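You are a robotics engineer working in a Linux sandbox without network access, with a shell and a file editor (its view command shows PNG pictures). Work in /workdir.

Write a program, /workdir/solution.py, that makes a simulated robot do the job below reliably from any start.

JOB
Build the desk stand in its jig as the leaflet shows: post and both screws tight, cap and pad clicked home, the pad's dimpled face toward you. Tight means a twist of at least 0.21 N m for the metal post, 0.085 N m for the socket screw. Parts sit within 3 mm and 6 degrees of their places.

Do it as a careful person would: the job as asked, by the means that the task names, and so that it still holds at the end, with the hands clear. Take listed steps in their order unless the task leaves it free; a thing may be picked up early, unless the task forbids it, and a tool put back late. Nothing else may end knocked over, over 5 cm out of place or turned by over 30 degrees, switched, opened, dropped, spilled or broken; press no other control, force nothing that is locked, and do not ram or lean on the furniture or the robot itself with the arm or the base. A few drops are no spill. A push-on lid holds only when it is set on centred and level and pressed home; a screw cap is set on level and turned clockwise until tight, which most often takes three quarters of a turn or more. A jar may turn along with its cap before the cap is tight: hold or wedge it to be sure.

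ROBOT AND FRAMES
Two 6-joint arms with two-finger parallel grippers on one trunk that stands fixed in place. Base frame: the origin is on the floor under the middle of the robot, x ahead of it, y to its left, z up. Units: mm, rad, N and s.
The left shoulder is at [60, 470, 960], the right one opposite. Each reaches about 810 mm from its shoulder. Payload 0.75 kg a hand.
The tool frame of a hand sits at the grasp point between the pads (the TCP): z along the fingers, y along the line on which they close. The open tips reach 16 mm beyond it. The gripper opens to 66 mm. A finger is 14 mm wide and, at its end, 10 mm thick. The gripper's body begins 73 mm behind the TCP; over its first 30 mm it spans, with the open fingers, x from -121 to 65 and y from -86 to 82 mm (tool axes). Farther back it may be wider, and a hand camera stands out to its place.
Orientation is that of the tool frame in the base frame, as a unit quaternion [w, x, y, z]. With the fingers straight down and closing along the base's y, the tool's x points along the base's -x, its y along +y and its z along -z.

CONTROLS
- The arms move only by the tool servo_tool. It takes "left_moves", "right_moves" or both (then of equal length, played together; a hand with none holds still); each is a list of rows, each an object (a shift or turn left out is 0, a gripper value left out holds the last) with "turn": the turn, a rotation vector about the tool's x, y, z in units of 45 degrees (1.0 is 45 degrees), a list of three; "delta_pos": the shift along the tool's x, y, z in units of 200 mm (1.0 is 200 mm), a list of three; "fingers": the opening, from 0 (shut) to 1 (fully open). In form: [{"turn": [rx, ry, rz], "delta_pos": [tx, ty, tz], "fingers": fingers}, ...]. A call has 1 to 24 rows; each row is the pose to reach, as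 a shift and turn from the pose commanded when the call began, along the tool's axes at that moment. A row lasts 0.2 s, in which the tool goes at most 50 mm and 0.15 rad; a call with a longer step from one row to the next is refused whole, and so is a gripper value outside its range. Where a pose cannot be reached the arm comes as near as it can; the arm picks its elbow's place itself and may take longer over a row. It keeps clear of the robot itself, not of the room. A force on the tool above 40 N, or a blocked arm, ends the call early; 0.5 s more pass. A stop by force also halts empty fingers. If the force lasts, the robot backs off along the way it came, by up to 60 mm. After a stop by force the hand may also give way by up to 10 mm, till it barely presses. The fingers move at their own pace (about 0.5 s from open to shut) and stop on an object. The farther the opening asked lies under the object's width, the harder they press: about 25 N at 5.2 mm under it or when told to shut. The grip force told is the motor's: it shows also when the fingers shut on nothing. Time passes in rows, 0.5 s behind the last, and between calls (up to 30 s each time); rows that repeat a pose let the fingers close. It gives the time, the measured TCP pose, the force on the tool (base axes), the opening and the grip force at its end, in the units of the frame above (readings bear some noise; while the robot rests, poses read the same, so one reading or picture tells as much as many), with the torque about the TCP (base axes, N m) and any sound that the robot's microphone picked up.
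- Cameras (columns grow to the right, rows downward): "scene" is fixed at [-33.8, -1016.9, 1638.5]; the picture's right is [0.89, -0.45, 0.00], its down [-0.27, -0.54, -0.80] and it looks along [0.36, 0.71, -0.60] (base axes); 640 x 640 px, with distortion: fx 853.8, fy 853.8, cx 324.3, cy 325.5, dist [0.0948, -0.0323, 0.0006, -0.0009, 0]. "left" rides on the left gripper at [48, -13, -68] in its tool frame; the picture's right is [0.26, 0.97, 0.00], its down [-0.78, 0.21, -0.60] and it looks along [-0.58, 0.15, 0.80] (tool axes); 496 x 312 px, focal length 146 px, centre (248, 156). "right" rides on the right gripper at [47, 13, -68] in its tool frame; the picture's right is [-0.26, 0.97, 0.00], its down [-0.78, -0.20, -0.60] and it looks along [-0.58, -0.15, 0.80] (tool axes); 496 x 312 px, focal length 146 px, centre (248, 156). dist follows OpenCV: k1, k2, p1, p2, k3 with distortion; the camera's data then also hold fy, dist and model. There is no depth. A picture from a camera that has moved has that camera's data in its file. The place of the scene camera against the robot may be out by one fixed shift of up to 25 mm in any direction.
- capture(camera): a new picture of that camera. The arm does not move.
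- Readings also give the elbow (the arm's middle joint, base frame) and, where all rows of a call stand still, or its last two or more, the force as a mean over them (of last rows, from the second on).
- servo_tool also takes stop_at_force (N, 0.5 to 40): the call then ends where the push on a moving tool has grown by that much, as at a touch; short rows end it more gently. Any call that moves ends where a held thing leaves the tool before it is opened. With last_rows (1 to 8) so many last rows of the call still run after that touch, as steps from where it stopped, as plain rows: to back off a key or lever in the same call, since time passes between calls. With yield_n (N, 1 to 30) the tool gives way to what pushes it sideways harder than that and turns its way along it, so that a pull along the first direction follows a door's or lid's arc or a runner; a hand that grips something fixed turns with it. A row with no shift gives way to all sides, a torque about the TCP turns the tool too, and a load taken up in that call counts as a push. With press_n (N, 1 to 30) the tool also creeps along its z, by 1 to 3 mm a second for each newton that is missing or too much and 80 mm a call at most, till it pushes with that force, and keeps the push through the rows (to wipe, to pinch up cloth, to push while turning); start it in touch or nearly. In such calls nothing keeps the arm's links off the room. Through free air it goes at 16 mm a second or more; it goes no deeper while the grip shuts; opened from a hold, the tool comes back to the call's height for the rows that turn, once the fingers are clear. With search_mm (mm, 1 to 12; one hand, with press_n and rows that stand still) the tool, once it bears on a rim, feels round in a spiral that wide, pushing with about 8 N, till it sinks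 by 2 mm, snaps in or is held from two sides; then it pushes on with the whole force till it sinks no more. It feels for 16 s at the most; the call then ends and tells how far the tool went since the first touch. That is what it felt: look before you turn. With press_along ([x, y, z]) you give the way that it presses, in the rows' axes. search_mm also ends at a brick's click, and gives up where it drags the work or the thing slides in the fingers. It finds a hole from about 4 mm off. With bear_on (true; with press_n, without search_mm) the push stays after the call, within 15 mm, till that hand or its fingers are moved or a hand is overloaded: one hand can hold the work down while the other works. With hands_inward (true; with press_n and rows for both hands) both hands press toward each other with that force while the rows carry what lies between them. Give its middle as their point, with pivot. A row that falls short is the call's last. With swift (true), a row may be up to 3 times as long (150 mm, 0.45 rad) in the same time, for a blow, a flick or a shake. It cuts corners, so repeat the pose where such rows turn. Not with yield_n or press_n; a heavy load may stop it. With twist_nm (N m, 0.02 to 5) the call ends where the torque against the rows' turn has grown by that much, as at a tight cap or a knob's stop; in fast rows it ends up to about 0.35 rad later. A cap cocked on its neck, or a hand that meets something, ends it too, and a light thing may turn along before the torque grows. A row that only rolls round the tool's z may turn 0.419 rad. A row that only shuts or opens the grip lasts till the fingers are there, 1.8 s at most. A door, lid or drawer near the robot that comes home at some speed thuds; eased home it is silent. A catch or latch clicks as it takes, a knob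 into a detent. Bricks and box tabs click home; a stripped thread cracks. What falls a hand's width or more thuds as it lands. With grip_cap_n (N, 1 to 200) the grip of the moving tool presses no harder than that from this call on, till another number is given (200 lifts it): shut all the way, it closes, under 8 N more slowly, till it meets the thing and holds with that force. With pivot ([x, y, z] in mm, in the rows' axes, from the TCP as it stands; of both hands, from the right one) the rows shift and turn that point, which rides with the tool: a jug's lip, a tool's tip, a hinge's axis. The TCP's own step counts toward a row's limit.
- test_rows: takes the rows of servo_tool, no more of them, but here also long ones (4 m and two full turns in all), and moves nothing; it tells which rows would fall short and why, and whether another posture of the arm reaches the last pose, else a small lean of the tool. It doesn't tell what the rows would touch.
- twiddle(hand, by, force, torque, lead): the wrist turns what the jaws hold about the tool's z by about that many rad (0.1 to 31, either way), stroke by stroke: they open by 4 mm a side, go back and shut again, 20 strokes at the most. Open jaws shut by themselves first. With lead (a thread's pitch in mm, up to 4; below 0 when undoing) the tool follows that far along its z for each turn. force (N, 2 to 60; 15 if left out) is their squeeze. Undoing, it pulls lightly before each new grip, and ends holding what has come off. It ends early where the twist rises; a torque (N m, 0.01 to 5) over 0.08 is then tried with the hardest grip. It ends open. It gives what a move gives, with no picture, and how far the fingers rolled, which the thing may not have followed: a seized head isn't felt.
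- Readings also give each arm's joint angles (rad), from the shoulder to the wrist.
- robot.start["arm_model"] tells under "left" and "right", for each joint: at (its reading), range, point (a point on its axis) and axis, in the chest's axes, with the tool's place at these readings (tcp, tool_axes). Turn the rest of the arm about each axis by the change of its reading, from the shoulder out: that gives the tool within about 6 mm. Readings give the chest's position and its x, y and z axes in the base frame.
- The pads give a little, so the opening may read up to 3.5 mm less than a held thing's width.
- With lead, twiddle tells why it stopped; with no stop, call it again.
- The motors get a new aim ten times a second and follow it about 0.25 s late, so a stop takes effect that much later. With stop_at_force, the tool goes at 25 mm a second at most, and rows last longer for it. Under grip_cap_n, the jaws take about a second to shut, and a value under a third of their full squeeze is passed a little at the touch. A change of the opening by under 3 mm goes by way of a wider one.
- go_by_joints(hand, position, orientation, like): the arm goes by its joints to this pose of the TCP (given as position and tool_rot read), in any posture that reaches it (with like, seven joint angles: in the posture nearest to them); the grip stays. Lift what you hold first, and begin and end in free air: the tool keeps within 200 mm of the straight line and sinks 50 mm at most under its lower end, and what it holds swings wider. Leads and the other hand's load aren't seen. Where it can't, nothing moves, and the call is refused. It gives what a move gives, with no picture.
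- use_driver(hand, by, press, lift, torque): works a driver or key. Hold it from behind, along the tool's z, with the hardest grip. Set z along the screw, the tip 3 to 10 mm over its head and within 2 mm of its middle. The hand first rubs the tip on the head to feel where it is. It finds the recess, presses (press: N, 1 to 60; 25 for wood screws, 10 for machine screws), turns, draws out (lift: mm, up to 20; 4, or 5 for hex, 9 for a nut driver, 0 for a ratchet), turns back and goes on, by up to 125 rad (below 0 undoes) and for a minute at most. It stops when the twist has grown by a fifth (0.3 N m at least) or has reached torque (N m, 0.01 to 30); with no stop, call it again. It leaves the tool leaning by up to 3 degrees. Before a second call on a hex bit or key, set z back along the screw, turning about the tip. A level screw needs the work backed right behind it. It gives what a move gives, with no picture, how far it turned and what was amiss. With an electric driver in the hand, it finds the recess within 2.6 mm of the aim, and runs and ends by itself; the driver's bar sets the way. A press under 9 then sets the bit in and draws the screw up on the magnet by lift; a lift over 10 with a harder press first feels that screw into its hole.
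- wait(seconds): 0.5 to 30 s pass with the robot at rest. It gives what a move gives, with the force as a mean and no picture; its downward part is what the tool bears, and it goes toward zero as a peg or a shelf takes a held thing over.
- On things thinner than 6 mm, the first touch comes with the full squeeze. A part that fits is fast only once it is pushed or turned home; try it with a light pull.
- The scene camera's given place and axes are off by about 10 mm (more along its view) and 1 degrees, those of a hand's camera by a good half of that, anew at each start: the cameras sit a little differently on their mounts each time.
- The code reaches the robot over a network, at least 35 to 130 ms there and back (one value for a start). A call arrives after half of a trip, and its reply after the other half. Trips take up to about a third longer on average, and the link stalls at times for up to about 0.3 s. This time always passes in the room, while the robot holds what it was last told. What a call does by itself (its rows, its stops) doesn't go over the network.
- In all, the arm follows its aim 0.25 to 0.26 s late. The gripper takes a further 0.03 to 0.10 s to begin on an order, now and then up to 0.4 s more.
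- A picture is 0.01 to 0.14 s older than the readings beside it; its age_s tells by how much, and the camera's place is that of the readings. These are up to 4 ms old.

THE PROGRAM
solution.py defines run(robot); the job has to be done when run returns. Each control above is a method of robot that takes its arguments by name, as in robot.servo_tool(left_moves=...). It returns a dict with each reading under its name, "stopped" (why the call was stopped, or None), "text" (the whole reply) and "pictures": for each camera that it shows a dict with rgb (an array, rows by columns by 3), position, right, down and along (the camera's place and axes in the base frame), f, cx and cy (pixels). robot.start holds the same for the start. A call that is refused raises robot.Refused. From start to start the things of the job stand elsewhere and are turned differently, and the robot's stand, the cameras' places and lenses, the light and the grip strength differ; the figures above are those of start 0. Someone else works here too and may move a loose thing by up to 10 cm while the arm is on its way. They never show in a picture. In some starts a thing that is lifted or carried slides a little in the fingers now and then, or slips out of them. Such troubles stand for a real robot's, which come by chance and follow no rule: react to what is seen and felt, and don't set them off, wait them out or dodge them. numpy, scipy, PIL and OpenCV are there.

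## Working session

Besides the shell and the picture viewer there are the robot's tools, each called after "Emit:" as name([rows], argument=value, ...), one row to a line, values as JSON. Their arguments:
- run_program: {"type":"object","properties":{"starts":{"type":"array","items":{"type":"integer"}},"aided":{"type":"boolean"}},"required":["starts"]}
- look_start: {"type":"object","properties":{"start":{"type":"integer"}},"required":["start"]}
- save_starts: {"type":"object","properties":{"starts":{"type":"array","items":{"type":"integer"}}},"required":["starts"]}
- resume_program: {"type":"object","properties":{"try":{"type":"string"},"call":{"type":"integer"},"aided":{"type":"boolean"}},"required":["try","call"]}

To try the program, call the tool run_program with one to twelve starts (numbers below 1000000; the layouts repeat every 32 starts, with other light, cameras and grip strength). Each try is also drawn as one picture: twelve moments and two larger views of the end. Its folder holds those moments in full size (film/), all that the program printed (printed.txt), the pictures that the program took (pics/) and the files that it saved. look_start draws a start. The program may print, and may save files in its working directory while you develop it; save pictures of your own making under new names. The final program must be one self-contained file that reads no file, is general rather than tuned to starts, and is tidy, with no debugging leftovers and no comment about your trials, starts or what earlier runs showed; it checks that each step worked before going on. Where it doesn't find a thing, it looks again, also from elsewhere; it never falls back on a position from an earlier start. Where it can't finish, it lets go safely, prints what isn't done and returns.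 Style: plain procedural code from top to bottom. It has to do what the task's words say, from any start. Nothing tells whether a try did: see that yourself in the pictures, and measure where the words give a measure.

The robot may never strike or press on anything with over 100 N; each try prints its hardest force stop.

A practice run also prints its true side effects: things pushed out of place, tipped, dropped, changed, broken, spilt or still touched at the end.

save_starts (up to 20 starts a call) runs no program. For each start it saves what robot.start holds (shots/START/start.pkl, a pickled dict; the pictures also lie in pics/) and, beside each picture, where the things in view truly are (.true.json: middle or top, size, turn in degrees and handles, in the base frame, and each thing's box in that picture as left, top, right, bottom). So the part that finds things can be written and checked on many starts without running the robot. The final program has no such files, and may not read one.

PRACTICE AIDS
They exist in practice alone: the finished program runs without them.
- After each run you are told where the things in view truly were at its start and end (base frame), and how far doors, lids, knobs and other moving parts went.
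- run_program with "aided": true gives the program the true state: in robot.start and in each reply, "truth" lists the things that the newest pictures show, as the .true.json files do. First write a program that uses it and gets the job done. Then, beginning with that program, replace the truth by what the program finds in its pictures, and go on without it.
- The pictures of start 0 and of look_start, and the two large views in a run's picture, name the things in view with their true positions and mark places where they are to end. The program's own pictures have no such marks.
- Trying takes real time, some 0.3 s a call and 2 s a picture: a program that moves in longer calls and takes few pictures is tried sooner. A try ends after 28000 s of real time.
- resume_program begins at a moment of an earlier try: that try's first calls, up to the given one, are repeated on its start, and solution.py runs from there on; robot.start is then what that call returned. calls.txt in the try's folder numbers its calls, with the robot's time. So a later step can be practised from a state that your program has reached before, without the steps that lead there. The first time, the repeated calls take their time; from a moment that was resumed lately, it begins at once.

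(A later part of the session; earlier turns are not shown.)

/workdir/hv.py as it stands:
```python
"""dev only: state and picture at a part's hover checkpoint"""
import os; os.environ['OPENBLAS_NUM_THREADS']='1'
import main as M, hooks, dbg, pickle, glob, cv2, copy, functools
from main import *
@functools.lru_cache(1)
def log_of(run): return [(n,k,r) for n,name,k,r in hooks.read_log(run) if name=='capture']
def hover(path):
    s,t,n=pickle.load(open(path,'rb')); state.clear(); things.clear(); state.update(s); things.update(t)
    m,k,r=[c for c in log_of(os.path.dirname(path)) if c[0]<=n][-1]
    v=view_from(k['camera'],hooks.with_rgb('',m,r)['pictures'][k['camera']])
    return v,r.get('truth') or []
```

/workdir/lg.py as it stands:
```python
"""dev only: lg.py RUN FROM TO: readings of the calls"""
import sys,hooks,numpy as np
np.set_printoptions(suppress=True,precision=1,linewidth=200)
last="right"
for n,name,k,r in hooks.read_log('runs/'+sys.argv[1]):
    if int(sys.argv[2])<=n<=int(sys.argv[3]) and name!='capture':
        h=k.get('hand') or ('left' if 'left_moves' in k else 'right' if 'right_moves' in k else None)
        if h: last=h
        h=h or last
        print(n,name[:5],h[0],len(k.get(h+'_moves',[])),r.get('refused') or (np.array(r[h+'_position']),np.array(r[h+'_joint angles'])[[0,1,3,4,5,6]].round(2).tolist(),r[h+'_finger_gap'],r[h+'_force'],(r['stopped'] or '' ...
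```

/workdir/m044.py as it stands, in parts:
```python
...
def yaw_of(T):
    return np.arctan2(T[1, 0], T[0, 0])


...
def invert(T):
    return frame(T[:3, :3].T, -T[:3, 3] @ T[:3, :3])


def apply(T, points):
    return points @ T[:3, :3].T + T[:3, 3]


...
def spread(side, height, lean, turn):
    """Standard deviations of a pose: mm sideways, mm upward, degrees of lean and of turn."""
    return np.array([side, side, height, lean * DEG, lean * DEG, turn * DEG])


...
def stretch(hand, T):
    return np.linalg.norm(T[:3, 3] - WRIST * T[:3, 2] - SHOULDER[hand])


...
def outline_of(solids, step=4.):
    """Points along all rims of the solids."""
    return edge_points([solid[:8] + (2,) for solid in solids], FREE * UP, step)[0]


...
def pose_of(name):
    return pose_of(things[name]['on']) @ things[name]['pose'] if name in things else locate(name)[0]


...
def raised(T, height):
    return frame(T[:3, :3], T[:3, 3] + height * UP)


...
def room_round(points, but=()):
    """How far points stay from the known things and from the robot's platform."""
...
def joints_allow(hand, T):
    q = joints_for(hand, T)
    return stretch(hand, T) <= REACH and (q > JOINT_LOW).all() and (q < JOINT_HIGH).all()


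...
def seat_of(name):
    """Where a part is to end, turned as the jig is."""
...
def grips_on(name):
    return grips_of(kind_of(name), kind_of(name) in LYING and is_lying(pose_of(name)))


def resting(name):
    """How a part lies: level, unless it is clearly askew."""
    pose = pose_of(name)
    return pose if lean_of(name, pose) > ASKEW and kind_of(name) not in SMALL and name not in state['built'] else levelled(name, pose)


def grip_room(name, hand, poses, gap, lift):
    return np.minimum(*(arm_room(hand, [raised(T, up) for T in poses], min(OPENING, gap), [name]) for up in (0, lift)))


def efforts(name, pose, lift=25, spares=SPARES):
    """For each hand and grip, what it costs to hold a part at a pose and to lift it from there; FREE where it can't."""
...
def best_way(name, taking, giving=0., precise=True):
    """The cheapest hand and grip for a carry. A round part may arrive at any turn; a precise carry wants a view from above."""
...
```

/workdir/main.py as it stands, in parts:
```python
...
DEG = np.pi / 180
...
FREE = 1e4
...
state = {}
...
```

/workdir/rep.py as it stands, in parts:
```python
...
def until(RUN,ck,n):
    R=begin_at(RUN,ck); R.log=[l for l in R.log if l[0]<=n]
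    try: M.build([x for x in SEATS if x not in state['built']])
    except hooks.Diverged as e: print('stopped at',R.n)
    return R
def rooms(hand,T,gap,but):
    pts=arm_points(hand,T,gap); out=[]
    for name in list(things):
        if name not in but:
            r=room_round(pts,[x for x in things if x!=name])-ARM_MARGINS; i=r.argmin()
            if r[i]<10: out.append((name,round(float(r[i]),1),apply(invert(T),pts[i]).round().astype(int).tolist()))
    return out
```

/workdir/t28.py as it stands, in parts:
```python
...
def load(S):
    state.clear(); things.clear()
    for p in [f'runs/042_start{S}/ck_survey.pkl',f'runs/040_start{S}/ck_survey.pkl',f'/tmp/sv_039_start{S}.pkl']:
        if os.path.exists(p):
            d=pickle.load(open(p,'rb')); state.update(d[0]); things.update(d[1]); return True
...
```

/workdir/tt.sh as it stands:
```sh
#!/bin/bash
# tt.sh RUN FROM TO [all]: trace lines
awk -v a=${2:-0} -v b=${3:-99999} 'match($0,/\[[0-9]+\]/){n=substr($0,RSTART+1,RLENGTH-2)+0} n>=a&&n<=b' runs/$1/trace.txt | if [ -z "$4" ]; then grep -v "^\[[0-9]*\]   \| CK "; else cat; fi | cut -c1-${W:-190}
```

```bash
cd /workdir; cat t28.py; ./tt.sh 044_start62 1205 1243 all | cut -c1-150 | tail -22; python lg.py 044_start62 1232 1242 | cut -c1-150; cat > t39.py <<'P'
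from rep import *
until('044_start62','screw1',1242)
print(pose_of('rack')[:3,3],yaw_of(pose_of('rack'))/DEG,pose_of('holder')[:3,3],yaw_of(pose_of('holder'))/DEG, apply(invert(pose_of('rack')),pose_of('holder')[:3,3]), state['leaflet'][:3,3])
grips,widths,own=grips_on('holder'); P=resting('holder'); out=[]
for row,poses in enumerate(P@grips):
    for k,T in enumerate(poses):
        if own[row,k]<FREE and abs(T[2,1])<.3 and stretch('right',T)<605:
            r=grip_room('holder','right',[T],widths[row]+8,25)[0]
            out.append((round(r,1),round(stretch('right',T)),round(stretch('right',raised(T,25))),joints_allow('right',T),widths[row],round(np.arccos(-T[2,2])/DEG),k,rooms('right',T,widths[row]+8,['holder'])))
for o in sorted(out,key=lambda o:-o[0])[:14]: print(o)
P
CODE=m044 python t39.py | cut -c1-200
```

```text
from hv import *
import time,sys
def load(S):
    state.clear(); things.clear()
    for p in [f'runs/042_start{S}/ck_survey.pkl',f'runs/040_start{S}/ck_survey.pkl',f'/tmp/sv_039_start{S}.pkl']:
        if os.path.exists(p):
            d=pickle.load(open(p,'rb')); state.update(d[0]); things.update(d[1]); return True
def upto(S,part):
    load(S)
    for name in SEATS:
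        if name==part: return
        put(name,SEATS[name][0],invert(pose_of(SEATS[name][0]))@seat_of(name),spread(.1,.1,.1,.1)); state['built'].append(name)
if __name__=='__main__':
  for a in sys.argv[1:]:
    S,name=a.split(':'); upto(int(S),name); kind=kind_of(name)
    lowest=SEATS[name][3] - 8 if kind == 'nylon' else 2
    tk=efforts(name,resting(name),lift_for(name)); gv=efforts(name, raised(seat_of(name), lowest), SEATS[name][2] + 10 - lowest, [7])
    print(a,pose_of(name)[:3,3].round(),'jigframe',apply(invert(pose_of('jig')),pose_of(name)[:3,3]).round(),'jig',pose_of('jig')[:2,3].round(),'lying'*is_lying(pose_of(name)),'take',(tk<FREE).sum((1,2)),tk.min((1,2)).round(),'give',(gv<FREE).sum((1,2)),gv.min((1,2)).round(),'spots',len(free_spots(name)))
[1208]   look r screw1:0.61
[1208] tighten screw1   est[421 -97 900] err(-59.9 -119.6 150.4) tilt 0
[1208] CK screw1 1530 1992
[1210]   look r cap:0.52
[1212]   look r cap:0.55
[1212] approach cap True 0.55 est[421 -45 899] err(6.4 0.4 1.3) tilt 0
[1214]   look r cap:0.57
[1214]   settle 0 (-0.7 -1.1 -0.7) trim (-0.6 -0.7 0.4) stretch 540
[1215] grasp cap right gap 37.5 F 32.6
s4:0.1 s4:0.2 s4:0.1 s4:0.1 [1224] go_by_joints  snap F [-8.0, -10.5, 13.3] gap 37.5 
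s4:0.4 [1225] press_home cap True  est[421 -45 899] err(5.4 -1.6 2.3) tilt 1
[1227] CK securescrew1 1554 2028
[1230]   look r pad:0.49
[1232]   look r pad:0.50
[1232] approach pad True 0.50 est[ 606 -394  760] err(8.4 -1.4 0.5) tilt 0 yaw -91/-91
[1234]   look r pad:0.50
[1237]   settle 1 (0.3 -1.1 -0.8) trim (-0.8 0.3 1.1) stretch 556
[1238] grasp pad right gap 7.3 F 33.1
[1242]   look r pad:0.51
[1242] ## DRAGGED for holder est[ 570 -395  760] err(5.7 -1.1 0.5) tilt 0 yaw -91/-91 
[1242] !! Trouble: no grip reaches the holder
1233 servo r 8 (array([ 599.1, -398.6,  864.4]), [0.06, 0.79, 1.01, 0.21, 1.37, 1.56], 25.9, [0.1, 0.4, 2.5], '')
1235 go_by r 0 (array([ 597.7, -397.9,  872.7]), [0.07, 0.78, 1.0, 0.18, 1.39, 1.58], 25.9, [0.3, -0.4, -4.0], '')
1236 go_by r 0 (array([ 599.2, -398.5,  862.6]), [0.06, 0.79, 1.02, 0.22, 1.36, 1.56], 25.9, [2.7, 0.0, 1.9], '')
1237 wait r 0 (array([ 599.2, -399.2,  862.1]), [0.05, 0.79, 1.02, 0.22, 1.36, 1.56], 25.9, [1.4, 1.1, 2.1], '')
1238 servo r 2 (array([ 599.1, -399.3,  861.9]), [0.05, 0.79, 1.02, 0.22, 1.36, 1.56], 7.3, [0.4, -0.4, 4.8], '')
1239 servo r 14 (array([ 561.8, -399.5,  865.7]), [0.06, 0.63, 1.3, 0.23, 1.22, 1.52], 7.3, [0.9, -1.0, 3.5], '')
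1240 servo r 2 (array([ 560.6, -398.2,  862.9]), [0.06, 0.64, 1.3, 0.23, 1.22, 1.53], 22.2, [-3.3, 0.2, 1.1], '')
1241 servo r 7 (array([ 562.1, -398.4,  898.5]), [0.06, 0.6, 1.25, 0.22, 1.31, 1.55], 22.2, [0.4, 0.4, -3.9], '')
stopped at 1209
[ 607.9  -393.44  749.97] -90.95509477363213 [ 759.71 -348.14  749.99] 99.92629540076683 [-47.82 151.04  -0.27] [648. -74. 750.]
(np.float64(-5.7), 580, 579, np.True_, 26, 48, 20, [('jig', -5.7, [-121, 26, -82]), ('tray', -5.7, [-121, 26, -82]), ('board', -5.7, [-121, 26, -82]), ('rack', -5.7, [-121, 26, -82]), ('pad', -5.7, [-
(np.float64(-9.0), 563, 562, np.True_, 26, 48, 19, [('jig', -9.0, [-21, 56, -50]), ('tray', -9.0, [-21, 56, -50]), ('board', -9.0, [-21, 56, -50]), ('rack', -9.0, [-21, 56, -50]), ('pad', -9.0, [-21, 
(np.float64(-9.1), 602, 602, np.False_, 26, 36, 8, [('jig', -0.7, [22, -59, -55]), ('tray', -0.7, [22, -59, -55]), ('board', -0.7, [22, -59, -55]), ('rack', -0.7, [22, -59, -55]), ('pad', -9.1, [-104,
(np.float64(-12.4), 589, 589, np.True_, 26, 36, 7, [('jig', -12.4, [21, -56, -50]), ('tray', -12.4, [21, -56, -50]), ('board', -12.4, [21, -56, -50]), ('rack', -12.4, [21, -56, -50]), ('pad', -12.4, [
(np.float64(-12.8), 577, 577, np.True_, 26, 42, 19, [('jig', -12.8, [-121, 26, -82]), ('tray', -12.8, [-121, 26, -82]), ('board', -12.8, [-121, 26, -82]), ('rack', -12.8, [-121, 26, -82]), ('pad', -12
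(np.float64(-13.3), 594, 591, np.False_, 26, 62, 21, [('jig', 8.1, [-2, 26, 16]), ('tray', 8.1, [-2, 26, 16]), ('board', 8.1, [-2, 26, 16]), ('rack', 8.1, [-2, 26, 16]), ('pad', -13.3, [-2, 33, -227])
(np.float64(-14.1), 599, 597, np.False_, 26, 55, 21, [('jig', 8.0, [-2, 26, 16]), ('tray', 8.0, [-2, 26, 16]), ('board', 8.0, [-2, 26, 16]), ('rack', 8.0, [-2, 26, 16]), ('pad', -14.1, [6, 33, -226]),
(np.float64(-15.4), 534, 531, np.True_, 24, 62, 18, [('jig', -15.4, [1, 54, -48]), ('tray', -15.4, [1, 54, -48]), ('board', -15.4, [1, 54, -48]), ('rack', -15.4, [1, 54, -48]), ('pad', -15.4, [1, 54, 
(np.float64(-15.9), 592, 592, np.False_, 26, 42, 20, [('jig', -15.9, [-121, 26, -82]), ('tray', -15.9, [-121, 26, -82]), ('board', -15.9, [-121, 26, -82]), ('rack', -15.9, [-121, 26, -82]), ('pad', -1
(np.float64(-16.0), 534, 531, np.True_, 26, 62, 18, [('jig', -16.0, [-21, 53, -46]), ('tray', -16.0, [-21, 53, -46]), ('board', -16.0, [-21, 53, -46]), ('rack', -16.0, [-21, 53, -46]), ('pad', -16.0, 
(np.float64(-19.3), 559, 558, np.True_, 26, 48, 18, [('jig', -19.3, [-21, 56, -50]), ('tray', -19.3, [-21, 56, -50]), ('board', -19.3, [-21, 56, -50]), ('rack', -19.3, [-21, 56, -50]), ('pad', -19.3, 
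(np.float64(-19.4), 594, 594, np.False_, 26, 36, 19, [('jig', -19.4, [-121, 26, -82]), ('tray', -19.4, [-121, 26, -82]), ('board', -19.4, [-121, 26, -82]), ('rack', -19.4, [-121, 26, -82]), ('pad', -1
(np.float64(-19.6), 559, 558, np.True_, 24, 48, 18, [('jig', -19.6, [-21, 55, -50]), ('tray', -19.6, [-21, 55, -50]), ('board', -19.6, [-21, 55, -50]), ('rack', -19.6, [-21, 55, -50]), ('pad', -19.6, 
(np.float64(-20.7), 574, 573, np.True_, 24, 42, 18, [('jig', -20.7, [-21, 55, -50]), ('tray', -20.7, [-21, 55, -50]), ('board', -20.7, [-21, 55, -50]), ('rack', -20.7, [-21, 55, -50]), ('pad', -20.7, 
```

```bash
cd /workdir; cat > t40.py <<'P'
from t28 import *
for S in map(int,sys.argv[1:]):
    if not load(S): print(S,'none'); continue
    rack=pose_of('rack')
    for name in SEATS:
        if name in things and name!='pad':
            x,y,_=apply(invert(rack),pose_of(name)[:3,3])
            if abs(x)<150 and y>25:
                o=[]
                for d in (0,35,45,60,80):
                    things['rack']['pose']=rack@at(y=-d)
                    plate = apply(rack @ at(y=-d), outline_of(SHAPES['rack'][:1]))
                    e=efforts(name,resting(name)); w=best_way(name,e,0,False)
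                    o.append('%d:%.0f/%.0f t%d r%.0f'%(d,min(e.min(),99),min(w['cost'],99),np.arccos(-w['grip'][2,2])/DEG,min(99,room_round(plate,['rack','pad']).min())))
                    if e.min()<7 and d==0: break
                things['rack']['pose']=rack
                print(S,name,pose_of(name)[:2,3].round(),'rel',round(x),round(y),' | '.join(o),flush=True)
        if name in things: put(name,SEATS[name][0],invert(pose_of(SEATS[name][0]))@seat_of(name),spread(.1,.1,.1,.1)); state['built'].append(name)
P
python t40.py $(seq 0 31)
```

```text
1 collar [ 614. -369.] rel 20 69 0:1/7 t24 r20
5 holder [ 605. -457.] rel 43 78 0:0/1 t11 r36
8 arm [ 637. -334.] rel -31 101 0:0/6 t24 r27
9 arm [ 666. -367.] rel -41 138 0:0/6 t42 r59
12 holder [ 665. -396.] rel -7 119 0:25/31 t6 r14 | 35:1/4 t24 r45 | 45:1/4 t24 r46 | 60:1/4 t24 r45 | 80:1/4 t24 r45
13 holder [ 652. -458.] rel -40 73 0:22/28 t18 r24 | 35:1/3 t24 r57 | 45:1/3 t24 r99 | 60:1/3 t24 r99 | 80:1/3 t24 r46
15 holder [ 729. -394.] rel 35 138 0:1/7 t36 r17
18 holder [ 655. -389.] rel 7 67 0:25/31 t11 r28 | 35:0/3 t24 r52 | 45:0/2 t24 r73 | 60:0/2 t29 r73 | 80:0/2 t29 r73
25 arm [ 568. -259.] rel -123 78 0:0/1 t11 r26
28 cap [ 627. -494.] rel 80 105 0:1/1 t6 r11
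29 arm [ 623. -466.] rel 22 175 0:0/2 t11 r23
30 holder [ 758. -345.] rel -48 151 0:49/55 t48 r22 | 35:37/43 t48 r57 | 45:37/43 t48 r57 | 60:37/43 t48 r56 | 80:5/11 t54 r56
31 screw1 [ 617. -321.] rel -32 64 0:44/44 t0 r8 | 35:1/1 t11 r25 | 45:1/1 t11 r25 | 60:1/1 t11 r25 | 80:0/1 t11 r25
```

```bash
cd /workdir; for r in runs/04[234]_start*; do [ -f $r/trace.txt ] && awk -v r=${r:5} '/PLAN nylon/{t=$8; h=$4} /grasp nylon/{F=$8; g=$6; n0=substr($1,2)+0} /bring nylon/{tb=$NF; nb=substr($1,2)+0} /insert nylon/{printf "%s:%s%s t%s F%s g%s tilt %s>%s n%d; ", r,$3,substr(h,1,1),t,F,g,tb,$NF,(substr($1,2)-nb)/3} /tamp/{printf "TAMP "} /Trouble.*nylon/{printf "!!%s ", $0}' $r/trace.txt; done | sed 's/_start/_/g; s/nylon/n/g' | fold -w 220
```

```text
!![996] !! Trouble: the n2 slipped out !![1025] !! Trouble: the fingers missed the n2 !![1121] !! Trouble: no grip reaches the n2 !![1121] !! Trouble: no grip reaches the n2 !![898] !! Trouble: the n2 is not to be seen 0
43_12:insertr t12 F6.8 g22.7 tilt 1>1 n-231; 043_12:insertr t12 F7.7 g23.4 tilt 3>4 n-297; 043_13:insertr t36 F8.4 g23.3 tilt 3>4 n-213; 043_13:insertr t24 F4.8 g23.1 tilt 13>12 n-272; 043_15:[781]l t30 F4.3 g23.5 tilt 3
>3 n-247; !![1052] !! Trouble: the n2 is not to be seen !![1159] !! Trouble: the n2 is not to be seen 043_18:insertl t36 F7.6 g23.6 tilt 3>3 n-234; 043_18:[946]r t24 F6.7 g23.5 tilt 1>2 n-303; 043_42:insertl t36 F5.4 g23
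.8 tilt 2>5 n-229; 043_42:insertr t36 F5.2 g23.5 tilt 9>9 n-307; 043_54:s2:0.5l t36 F4.8 g23.0 tilt 2>2 n-228; 043_54:[881]r t36 F8.5 g23.5 tilt 2>3 n-288; 043_60:[666]r t24 F7.1 g22.7 tilt 9>11 n-213; 043_60:insertr t12
 F7.0 g22.8 tilt 0>3 n-272; 043_62:insertl t36 F6.5 g22.8 tilt 2>2 n-230; 043_62:insertr t36 F6.7 g22.7 tilt 7>5 n-276; 043_63:insertl t18 F5.7 g23.1 tilt 3>2 n-231; !![1012] !! Trouble: the n2 is not to be seen !![1121]
 !! Trouble: the n2 is not to be seen !![652] !! Trouble: the n1 slipped out 044_15:n1r t6 F4.3 g23.2 tilt 82>36 n12; TAMP !![754] !! Trouble: the n1 is not on its seat !![858] !! Trouble: the n1 is not to be seen !![640
] !! Trouble: the n1 slipped out !![682] !! Trouble: the n1 slipped out !![714] !! Trouble: the fingers missed the n1 !![746] !! Trouble: the fingers missed the n1 !![778] !! Trouble: the fingers missed the n1 !![809] !!
 Trouble: the n1 slipped out 044_21:insertl t12 F8.7 g22.8 tilt 1>3 n-252; 044_21:s3:6.3l t24 F7.0 g23.2 tilt 3>2 n-328; 044_25:insertr t36 F5.8 g23.3 tilt 6>8 n-257; 044_25:[1035]r t36 F6.9 g23.7 tilt 3>10 n-331; 044_29
:[692]l t18 F6.4 g23.0 tilt 2>3 n-220; 044_29:[853]r t36 F5.1 g23.7 tilt 3>27 n-272; 044_42:[738]l t36 F4.1 g23.3 tilt 1>4 n-232; 044_42:[958]r t36 F3.9 g24.1 tilt 14>40 n-304; 044_5:[786]l t30 F3.6 g23.0 tilt 2>2 n-251;
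 044_5:insertr t36 F5.8 g23.4 tilt 3>8 n-311; 044_62:insertl t36 F7.3 g22.9 tilt 3>3 n-226; 044_62:s2:1.2r t36 F6.2 g23.0 tilt 2>13 n-296; TAMP 044_63:insertl t18 F4.3 g22.9 tilt 3>4 n-226; 044_63:[1279]l t36 F4.1 g22.7 
tilt 3>2 n-410; 044_8:[750]l t18 F6.5 g23.0 tilt 3>3 n-234; 044_8:[926]l t36 F6.9 g22.9 tilt 3>1 n-296; 
```

```bash
cd /workdir && wc -l src/*.py main.py && cat src/p1_geometry.py | head -330
```

```text
   320 src/p1_geometry.py
   173 src/p2_filter.py
   297 src/p3_sight.py
   260 src/p4_motion.py
   348 src/p5_finding.py
   707 src/p6_handling.py
   146 src/p7_job.py
  2251 main.py
  4502 total
"""Builds the desk stand of the leaflet in its jig.

The hand cameras are matched against edge models of the parts. One Kalman filter holds the
errors of both arms and the pose of every thing, so a held part and its seat are always
known against each other. Lengths are in mm, angles in rad, poses are 4 x 4 matrices.
"""
import functools
import itertools

import cv2
import numpy as np
from scipy.spatial.transform import Rotation

# ---------------------------------------------------------------- poses

DEG = np.pi / 180
UP = np.array([0., 0., 1.])
DOWN = np.diag([-1., 1., -1.])
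FREE = 1e4


def frame(R=np.eye(3), p=(0, 0, 0)):
    T = np.eye(4)
    T[:3, :3], T[:3, 3] = R, p
    return T


def rot_y(a):
    c, s = np.cos(a), np.sin(a)
    return np.array([[c, 0, s], [0, 1, 0], [-s, 0, c]])


def rot_z(a):
    c, s = np.cos(a), np.sin(a)
    return np.array([[c, -s, 0], [s, c, 0], [0, 0, 1]])


def at(x=0., y=0., z=0., yaw=0.):
    return frame(rot_z(yaw), (x, y, z))


def yaw_of(T):
    return np.arctan2(T[1, 0], T[0, 0])


def wrap(a):
    return (a + np.pi) % (2 * np.pi) - np.pi


def invert(T):
    return frame(T[:3, :3].T, -T[:3, 3] @ T[:3, :3])


def apply(T, points):
    return points @ T[:3, :3].T + T[:3, 3]


def from_twist(d):
    return frame(Rotation.from_rotvec(d[3:]).as_matrix(), d[:3])


def to_twist(T):
    return np.r_[T[:3, 3], Rotation.from_matrix(T[:3, :3]).as_rotvec()]


def adjoint(T):
    A = np.zeros((6, 6))
    A[:3, :3] = A[3:, 3:] = T[:3, :3]
    A[:3, 3:] = np.cross(T[:3, 3], T[:3, :3].T).T
    return A


def spread(side, height, lean, turn):
    """Standard deviations of a pose: mm sideways, mm upward, degrees of lean and of turn."""
    return np.array([side, side, height, lean * DEG, lean * DEG, turn * DEG])


# ---------------------------------------------------------------- the robot

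HANDS = ('left', 'right')
OTHER = {'left': 'right', 'right': 'left'}
SIDE = {'left': -1, 'right': 1}
SHOULDER = {'left': np.array([60., 470., 960.]), 'right': np.array([60., -470., 960.])}
UPPER_ARM, FOREARM, WRIST = np.array([59.55, 0., 299.95]), 300., 199.8
JOINT_LOW = np.array([-2.9, -1.7, 0.3, -2.9, 0.15, -2.9])
JOINT_HIGH = np.array([2.9, 1.17, 3.0, 2.9, 2.1, 2.9])
OPENING = 66.
MOUNT = {hand: frame(Rotation.from_matrix([[-.2560 * s, -.7750, -.5778], [.9667, -.2053 * s, -.1530 * s],
                                           [0, -.5977, .8017]]).as_matrix(), (48, 12.9 * s, -67.6))
         for hand, s in SIDE.items()}
# A finger in tool axes, y counted outward from its gripping face: the hulls of its two halves, its clear edges.
FINGER_BLADE = np.array([[7.3, .2, 16.8], [.4, .1, 16.6], [-2.4, .7, 11.6], [9.7, 3.4, 13.9], [18.2, 21.2, -27.4],
                         [-23, 6.3, -46.4], [22, 7.4, -55], [-26, 7, -64], [22, 7, -62]])
FINGER_ROOT = np.array([[18.2, 21.2, -27.4], [20, 31, -36], [22, 41, -48], [22, 45, -60], [22, 7.4, -55], [0, 9, -62]])
FINGER_EDGES = np.array([[[7.3, .25, 16.77], [.43, .15, 16.55], [3, 1, 8]],
                         [[-2.37, .68, 11.63], [-22.96, 6.29, -46.42], [0, 2, 0]],
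                         [[9.67, 3.39, 13.85], [18.15, 21.2, -27.43], [10, 4, -15]],
                         [[5.63, 3.61, -13.82], [10.53, 6.2, -39.86], [14, 5, -25]],
                         [[21.98, 7.41, -55.19], [.26, 9.52, -54.76], [10, 8, -62]],
                         [[13.7, 6.67, -45.32], [20.88, 7.58, -53.01], [22, 6, -42]]])


def chain(hand, q):
    """The tool's pose at joint angles q, each joint's axis and a point on it, and the links' directions."""
    s, shoulder = SIDE[hand], SHOULDER[hand]
    R1 = rot_z(s * q[0]) @ rot_y(q[1])
    R3 = R1 @ rot_y(q[2]) @ rot_z(s * q[3])
    R5 = R3 @ rot_y(q[4]) @ rot_z(s * q[5])
    elbow = shoulder + R1 @ UPPER_ARM
    wrist = elbow + FOREARM * R3[:, 2]
    axes = np.array([s * UP, R1[:, 1], R1[:, 1], s * R3[:, 2], R3[:, 1], s * R5[:, 2]])
    points = np.array([shoulder, shoulder, elbow, wrist, wrist, wrist])
    links = np.array([(elbow - shoulder) / FOREARM, R3[:, 2], R5[:, 2], R5[:, 0]])
    return frame(R5, wrist + WRIST * R5[:, 2]), axes, points, links


def joints_for(hand, T):
    s, R = SIDE[hand], T[:3, :3]
    w = T[:3, 3] - WRIST * R[:, 2] - SHOULDER[hand]
    upper, crook = np.linalg.norm(UPPER_ARM), np.arctan2(UPPER_ARM[0], UPPER_ARM[2])
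    bend = np.arccos(np.clip((w @ w - upper ** 2 - FOREARM ** 2) / (2 * upper * FOREARM), -1, 1))
    waist = np.arctan2(w[1], w[0])
    lean = np.arctan2(np.hypot(w[0], w[1]), w[2]) - np.arctan2(FOREARM * np.sin(bend), upper + FOREARM * np.cos(bend))
    M = (rot_z(waist) @ rot_y(lean + bend)).T @ R
    return np.array([s * waist, lean - crook, bend + crook, s * np.arctan2(M[1, 2], M[0, 2]),
                     np.arccos(np.clip(M[2, 2], -1, 1)), s * np.arctan2(M[2, 1], -M[2, 0])])


def stretch(hand, T):
    return np.linalg.norm(T[:3, 3] - WRIST * T[:3, 2] - SHOULDER[hand])


# ---------------------------------------------------------------- the things

TABLE = 750.
DISC, BLOCK = 0, 1


def disc(x, y, z0, z1, radius, hole=0., rims=2):
    """A round solid. Both of its rims show as edges, or the upper one, or none."""
    return DISC, x, y, z0, z1, radius, hole, 0., rims


def block(x, y, z0, z1, length, width, yaw=0., rims=2):
    return BLOCK, x, y, z0, z1, length / 2, width / 2, yaw * DEG, rims


def tower(x, length, top):
    return [block(x, 0, 8, top, length, 33.6)] + [block(x, y, top, top + 5.5, length, 4.5) for y in (-14.55, 14.55)]


BOARD_POSTS = -107.5 + 43 * np.arange(6)
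SHAPES = {
    'jig': [block(68, 0, 0, 8, 263, 122)] + tower(136.5, 28, 142) + tower(175.5, 20, 158.5)
    + [block(48.6 * np.cos(a * DEG), 48.6 * np.sin(a * DEG), 8, 12, 5.5, 24, a) for a in (45, 135, 225, 315)]
    + [block(x, -52.3, 8, 13, 6, 11) for x in (-9.4, 9.4)] + [block(0, -61, 8, 12, 30, 6, rims=0)]
    + [disc(x, y, 8, 12, 5.5, rims=0) for x in (-54, 190) for y in (-52, 52)],
    'tray': [block(0, 0, 0, 6, 165, 70, rims=1)] + [s for x in (-47.5, 47.5) for s in (disc(x, 0, 6, 16, 13), disc(x, 0, 16, 21, 6.5))],
    'board': [block(0, -1, 0, 6, 250, 60, rims=1)] + [disc(x, 0, 6, 16, 7.5) for x in BOARD_POSTS[:4]]
    + [disc(x, 0, 16, 21, 5.3) for x in BOARD_POSTS[:2]] + [disc(x, 0, 6, 17, 8.2, 3.7) for x in BOARD_POSTS[4:]],
    'rack': [block(0, -35, 0, 6, 180, 125, rims=1), block(-4, -65, 6, 23, 132, 54, rims=0)]
    + [block(x, 0, 6, 48, 12, 30, rims=0) for x in (-33, 33)],
    'foot': [disc(0, 0, 0, 3.5, 45), block(0, -50, 0, 3.5, 12, 14), disc(0, 0, 3.5, 34.5, 7.8), disc(0, 0, 34.5, 52, 3.6)],
    'weight': [disc(0, 0, 0, 6, 28, 8.3)],
    'dome': [disc(0, 0, 0, 4, 45), disc(0, 0, 4, 14, 38, rims=0), disc(0, 0, 14, 24, 26, rims=0),
             disc(0, 0, 24, 33, 19.5, 7.9)],
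    'post': [disc(0, 0, 0, 81, 16), disc(0, 0, 81, 111, 10.6)],
    'sleeve': [disc(0, 0, 0, 80, 20, 17.2)],
    'collar': [disc(0, 0, 0, 19, 21, 11.9), block(30, 0, 0, 12, 30, 17.4), disc(50, 0, 0, 12, 12), disc(50, 0, 12, 30.5, 5.1, 3.2)],
    'cap': [disc(0, 0, 0, 11, 19.6), disc(0, 0, 11, 15, 12, rims=0)],
    'nylon': [disc(0, 0, 0, 2, 12, 5.8)],
    'arm': [disc(0, 0, 0, 13.3, 12, 6), block(40, 0, 0, 13.3, 66, 17.5), block(80.3, 0, 0, 13.3, 17.4, 24), disc(89, 0, 0, 13.3, 12),
            disc(89, 0, 13.3, 32, 5.1, 3.2)],
    'cup': [disc(0, 0, 0, 5.4, 11, 3.2)],
    'screw': [disc(0, 0, 0, 12, 3), disc(0, 0, 12, 18, 4.8, 2.7)],
    'holder': [disc(0, 0, 0, 13.3, 12, 6), block(15, 0, 0, 13.3, 14, 17.5), block(34, 0, 0, 3, 24, 24), block(34, 0, 3, 32, 24, 17.5)],
    'pad': [block(0, 0, 19, 123, 86, 8), block(0, 0, 0, 19, 12, 4)],
}
# For keeping clear of them, the thin washers count as thick.
OBSTACLES = dict(SHAPES, nylon=[disc(0, 0, -10, 6, 12)], cup=[disc(0, 0, -10, 6, 11)])
# The leaflet and the wall behind it, from the leaflet's lower edge; the shear that sets the leaning leaflet upright.
LEAFLET, WALL = [block(0, 100, -5, 270, 422, 200)], [block(0, 245, -5, 600, 1600, 100)]
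UPRIGHT = np.array([[1, 0, 0], [0, .88, 0], [0, -.47, 1]])
PLATFORM = [block(0, 0, 0, 880, 344, 2000)]
FORKS = {'arm': np.array([136.5, 0, 141.5]), 'holder': np.array([175.5, 0, 157.5])}
FIXTURES = ('jig', 'tray', 'board', 'rack')
SCREWS, CLICKED = ('screw1', 'screw2'), ('cap', 'pad')
ROUND = ('weight', 'dome', 'post', 'sleeve', 'cap', 'nylon', 'cup', 'screw')
SMALL, STURDY = ('nylon', 'cup', 'screw'), ('foot', 'weight', 'dome', 'post', 'sleeve', 'collar', 'cap')
ASKEW = 5 * DEG
# How the parts lie that can fall over, with their middle over the origin.
LYING = {'post': frame(rot_y(90 * DEG), (-55.5, 0, 16)), 'sleeve': frame(rot_y(90 * DEG), (-40, 0, 20)),
         'screw': frame(rot_y(78 * DEG), (-8.8, 0, 2.5))}


def kind_of(name):
    return name.rstrip('12')


def is_lying(T):
    return bool(T[2, 2] < .7)


def edge_points(solids, eye, step):
    """Points and directions along the edges that the solids show to an eye."""
    points, ways, owners = [], [], []

    def line(a, b, owner):
        a, b = np.array(a, float), np.array(b, float)
        length = np.linalg.norm(b - a)
        n = int(length / step + .5)
        if n:
            points.append(a + np.outer((np.arange(n) + .5) / n, b - a))
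            ways.append(np.tile((b - a) / length, (n, 1)))
            owners.append(np.full(n, owner))

    for owner, (form, x, y, z0, z1, a, b, yaw, rims) in enumerate(solids):
        levels = (z1, z0)[:rims]
        if rims and form == DISC:
            for r in (a, b) if b else (a,):
                t = np.linspace(0, 2 * np.pi, max(12, int(2 * np.pi * r / step)), endpoint=False)
                for z in levels:
                    points.append(np.c_[x + r * np.cos(t), y + r * np.sin(t), np.full(len(t), z)])
                    ways.append(np.c_[-np.sin(t), np.cos(t), 0 * t])
                    owners.append(np.full(len(t), owner))
            away = np.hypot(eye[0] - x, eye[1] - y)
            for s in (-1, 1) if away > 1.05 * a else ():
                t = np.arctan2(eye[1] - y, eye[0] - x) + s * np.arccos(a / away)
                foot = x + a * np.cos(t), y + a * np.sin(t)
                line((*foot, z0), (*foot, z1), owner)
        elif rims:
            corners = np.array([[a, b], [-a, b], [-a, -b], [a, -b]]) @ rot_z(yaw)[:2, :2].T + [x, y]
            for i in range(4):
                line((*corners[i], z0), (*corners[i], z1), owner)
                for z in levels:
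                    line((*corners[i], z), (*corners[i - 1], z), owner)
    points, ways, owners = np.vstack(points), np.vstack(ways), np.concatenate(owners)
    tops = np.array([s[4] for s in solids])[owners]
    keep = np.ones(len(points), bool)
    for k, solid in enumerate(solids):
        keep &= (owners == k) | (tops > solid[4] + .3) | (clearance([solid], points) > .05)
    return points[keep], ways[keep]


def outline_of(solids, step=4.):
    """Points along all rims of the solids."""
    return edge_points([solid[:8] + (2,) for solid in solids], FREE * UP, step)[0]


def clearance(solids, points):
    """How far each point lies outside the solids (below zero: inside)."""
    nearest = np.full(points.shape[:-1], FREE)
    for form, x, y, z0, z1, a, b, yaw, _ in solids:
        p = points[..., :2] - [x, y]
        if form == DISC:
            r = np.hypot(p[..., 0], p[..., 1])
            side = np.maximum(r - a, b - r) if b else r - a
        else:
            side = (abs(p @ rot_z(yaw)[:2, :2]) - [a, b]).max(-1)
        nearest = np.minimum(nearest, np.maximum(side, np.maximum(z0 - points[..., 2], points[..., 2] - z1)))
    return nearest


def hidden(solids, points, eye, grow):
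    """Which points the solids, grown a little, hide from an eye."""
    out = np.zeros(len(points), bool)
    sight = eye - points + 1e-9
    for form, x, y, z0, z1, a, b, yaw, _ in solids:
        u, v = (z0 - grow - points[:, 2]) / sight[:, 2], (z1 + grow - points[:, 2]) / sight[:, 2]
        enter, leave = np.maximum(np.minimum(u, v), 0), np.minimum(np.maximum(u, v), 1)
        p, d = points[:, :2] - [x, y], sight[:, :2]
        if form == DISC:
            dd, pd = (d * d).sum(1), (p * d).sum(1)
            half = np.sqrt(np.maximum(pd * pd - dd * ((p * p).sum(1) - (a + grow) ** 2), 0))
            enter, leave = np.maximum(enter, (-pd - half) / dd), np.minimum(leave, (half - pd) / dd)
            hit = leave > enter
            if b:
                hit &= np.maximum(np.hypot(*(p + d * enter[:, None]).T), np.hypot(*(p + d * leave[:, None]).T)) > b - grow
        else:
            R, size = rot_z(yaw)[:2, :2], np.array([a, b]) + grow
            u, v = (-size - p @ R) / (d @ R), (size - p @ R) / (d @ R)
            hit = np.minimum(leave, np.maximum(u, v).min(1)) > np.maximum(enter, np.minimum(u, v).max(1))
        out |= hit
    return out


def extent(solids):
    """The middle and the radius of a ball round the solids."""
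    ends = np.array([[x + sx * reach, y + sy * reach, z] for form, x, y, z0, z1, a, b, _, _ in solids
                     for reach in [np.hypot(a, b) if form == BLOCK else a]
                     for sx, sy in ((1, 0), (-1, 0), (0, 1), (0, -1)) for z in (z0, z1)])
    middle = (ends.min(0) + ends.max(0)) / 2
    return middle, np.linalg.norm(ends - middle, axis=1).max()


BALL = {kind: extent(solids) for kind, solids in SHAPES.items()}
OUTLINE = {kind: outline_of(solids, max(4., BALL[kind][1] / 12)) for kind, solids in SHAPES.items()}


def middle_of(name, pose):
    return apply(pose, BALL[kind_of(name)][0])


def top_of(name, pose):
    return apply(pose, OUTLINE[kind_of(name)])[:, 2].max()


def levelled(name, pose):
    """The pose nearest to a given one in which a part stands or lies level."""
    if not is_lying(pose) or kind_of(name) not in LYING:
        return at(*pose[:3, 3], yaw_of(pose))
    lie = LYING[kind_of(name)]
    level = at(yaw=np.arctan2(pose[1, 2], pose[0, 2])) @ lie
    return at(*middle_of(name, pose) - middle_of(name, level)) @ level


def lean_of(name, pose):
    return np.arccos(min(1, pose[:3, 2] @ levelled(name, pose)[:3, 2]))
```

```bash
cd /workdir && cat src/p2_filter.py && cat ed.py build.py
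```

```text
# ---------------------------------------------------------------- what is known, and how well

NAMES = ('jig', 'tray', 'board', 'rack', 'foot', 'weight1', 'weight2', 'dome', 'post', 'sleeve', 'collar', 'cap',
         'nylon1', 'nylon2', 'arm', 'cup1', 'cup2', 'screw1', 'screw2', 'holder', 'pad')
# The errors of an arm: joint offsets, play in the joints, sag (joint, link that loads it), the camera's seat.
SAG = ((1, 0), (1, 1), (1, 2), (2, 1), (2, 2), (3, 2), (4, 2), (3, 3), (4, 3), (5, 3))
PLAY, DRIFT = .17 * DEG, .1 * DEG
ARM_SPREAD = np.r_[np.array([1.2, 1.2, 1.2, 2, 2, 2]) * DEG, [PLAY] * 6,
                   np.array([.6, .7, .4, .6, .5, 1.2, 1.2, .4, .4, .4]) * DEG, spread(5, 6.5, .5, .5)]
ARM_SIZE = len(ARM_SPREAD)
SLOT = {hand: i * ARM_SIZE + np.arange(ARM_SIZE) for i, hand in enumerate(HANDS)}
SLOT.update({name: 2 * ARM_SIZE + 6 * i + np.arange(6) for i, name in enumerate(NAMES)})
SIZE = 2 * ARM_SIZE + 6 * len(NAMES)

READING = spread(.07, .07, .05, .05)

state = {}
things = {}


def begin(robot):
    things.clear()
    state.clear()
    state.update(robot=robot, random=np.random.default_rng(0), built=[], done=[], command=dict.fromkeys(HANDS), mount={},
                 sounds='', lost={}, dropped=None, dragged=False, trim={hand: np.zeros(3) for hand in HANDS},
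                 errors={hand: np.zeros(ARM_SIZE) for hand in HANDS}, joints={hand: np.zeros(6) for hand in HANDS},
                 cov=np.diag(np.r_[ARM_SPREAD, ARM_SPREAD, np.zeros(6 * len(NAMES))] ** 2))
    take_reply(robot.start)
    for hand in HANDS:
        tool = camera_reading(robot.start['pictures'][hand]) @ invert(MOUNT[hand])
        state['mount'][hand] = frame(p=-apply(invert(tool), np.array(robot.start[hand + '_position']))) @ MOUNT[hand]


def camera_reading(picture):
    axes = np.array([picture['right'], picture['down'], picture['along']]).T
    return frame(Rotation.from_matrix(axes).as_matrix(), picture['position'])


def joints_at(hand, T, rough, deviation):
    """Joint angles that agree best with a pose reading and with rough angles."""
    q = rough
    for _ in range(2):
        F, axes, points, _ = chain(hand, q)
        J = np.c_[np.cross(axes, T[:3, 3] - points), axes].T / READING[:, None]
        miss = np.r_[T[:3, 3] - F[:3, 3], Rotation.from_matrix(T[:3, :3] @ F[:3, :3].T).as_rotvec()] / READING
        q = q + np.linalg.solve(J.T @ J + np.eye(6) / deviation ** 2, J.T @ miss + (rough - q) / deviation ** 2)
    return q


def take_reply(reply):
    state['reply'] = reply
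    for hand in HANDS:
        T = frame(Rotation.from_quat(np.roll(reply[hand + '_tool_rot'], -1)).as_matrix(), reply[hand + '_position'])
        set_joints(hand, joints_at(hand, T, np.delete(reply[hand + '_joint angles'], 2), .04 * DEG))
    return reply


def gap_of(hand):
    return state['reply'][hand + '_finger_gap']


def set_joints(hand, q):
    """Notes new joint readings. The play of each joint that moved is unknown again, and its offset drifts."""
    moved = abs(q - state['joints'][hand])
    kept = np.exp(-.25 * (moved / PLAY) ** 2)
    offsets, slots, cov = SLOT[hand][:6], SLOT[hand][6:12], state['cov']
    cov[offsets, offsets] += DRIFT ** 2 * np.minimum(moved + moved.mean(), 1)
    cov[slots] *= kept[:, None]
    cov[:, slots] *= kept
    cov[slots, slots] += PLAY ** 2 * (1 - kept ** 2)
    state['errors'][hand][6:12] *= kept
    state['joints'][hand] = q


def error_basis(hand, q):
    _, axes, _, links = chain(hand, q)
    moments = axes @ np.cross(UP, links).T
    basis = np.c_[np.eye(6), np.eye(6), np.zeros((6, len(SAG)))]
    for k, (joint, link) in enumerate(SAG):
        basis[joint, 12 + k] = moments[joint, link]
    return basis


def locate(name):
    """The true pose of a hand, a thing or the room (None), and how it hangs on the filter's state."""
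    J = np.zeros((6, SIZE))
    if name is None:
        return np.eye(4), J
    if name in HANDS:
        q = state['joints'][name]
        basis = error_basis(name, q)
        T, axes, points, _ = chain(name, q + basis @ state['errors'][name][:-6])
        J[:, SLOT[name][:-6]] = np.c_[np.cross(points, axes), axes].T @ basis
        return T, J
    T, J = locate(things[name]['on'])
    T = T @ things[name]['pose']
    J[:, SLOT[name]] = adjoint(T)
    return T, J


def pose_of(name):
    return pose_of(things[name]['on']) @ things[name]['pose'] if name in things else locate(name)[0]


def camera_seat(hand):
    d = state['errors'][hand][-6:]
    return frame(from_twist(d)[:3, :3] @ MOUNT[hand][:3, :3], MOUNT[hand][:3, 3] + d[:3])


def locate_camera(hand):
    T, J = locate(hand)
    seat = camera_seat(hand)
    J[:, SLOT[hand][-6:]] = adjoint(T @ frame(p=seat[:3, 3]))
    return T @ seat, J


def correct(J, information, twist):
    """Kalman step for a measured twist that hangs on the state by J."""
    PJ = state['cov'] @ J.T
    gain = PJ @ np.linalg.solve(np.eye(6) + information @ J @ PJ, information)
    change, cov = gain @ twist, state['cov'] - gain @ PJ.T
    state['cov'] = (cov + cov.T) / 2
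    for hand in HANDS:
        state['errors'][hand] += change[SLOT[hand]]
    for name, thing in things.items():
        thing['pose'] = thing['pose'] @ from_twist(change[SLOT[name]])


def loosen(name, deviations, axes=np.eye(4)):
    """Adds doubt to a thing's pose, given in axes that are placed in the thing's own frame."""
    A = adjoint(axes)
    state['cov'][np.ix_(SLOT[name], SLOT[name])] += A @ np.diag(deviations ** 2) @ A.T


def shift_doubt(name, pose, side, turn, height=.1):
    """The covariance of a loose thing that may have shifted and turned on the ground."""
    A = adjoint(frame(pose[:3, :3].T, BALL[kind_of(name)][0]))
    return A @ np.diag(spread(side, height, height, turn * (is_lying(pose) or kind_of(name) not in ROUND)) ** 2) @ A.T


def loosen_on_ground(name, side, turn, height=.1):
    state['cov'][np.ix_(SLOT[name], SLOT[name])] += shift_doubt(name, pose_of(name), side, turn, height)


def put(name, on, pose, deviations):
    """Starts a thing afresh at a pose on another one."""
    things[name] = {'on': on, 'pose': pose}
    state['cov'][SLOT[name]] = 0
    state['cov'][:, SLOT[name]] = 0
    loosen(name, deviations)


def put_loose(name, pose, height=.1):
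    put(name, None, pose, np.zeros(6))
    loosen_on_ground(name, 3, 6, height)


def hand_over(name, on):
    """From now on the thing rides on another one, or on a hand, or on the room."""
    (T, J), (base, base_J) = locate(name), locate(on)
    A = np.eye(SIZE)
    A[SLOT[name]] = adjoint(invert(T)) @ (J - base_J)
    state['cov'] = A @ state['cov'] @ A.T
    things[name] = {'on': on, 'pose': invert(base) @ T}


def pin(name, spot, base, place, deviations):
    """Tells the filter that a spot of a thing lies at a place of its base, within the deviations."""
    (T, J), (B, base_J) = locate(name), locate(base)
    T, B = T @ spot, B @ place
    correct(adjoint(invert(B)) @ (J - base_J), np.diag(deviations ** -2.), -to_twist(invert(B) @ T))


def sub(f,a,b,n=1):
    s=open(f).read(); assert a in s,(f,a); open(f,'w').write(s.replace(a,b,n))
def cut(f,a,b,new):
    s=open(f).read(); i=s.index(a); j=s.index(b,i) if b else len(s); open(f,'w').write(s[:i]+new+s[j:])
g,k,v,m,f,h,j=['src/p%d_%s.py'%(i+1,n) for i,n in enumerate('geometry filter sight motion finding handling job'.split())]
import glob,sys
src=''.join(open(f).read() for f in sorted(glob.glob('/workdir/src/p*.py')))
open('/workdir/main.py','w').write(src.rstrip()+'\n')
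```

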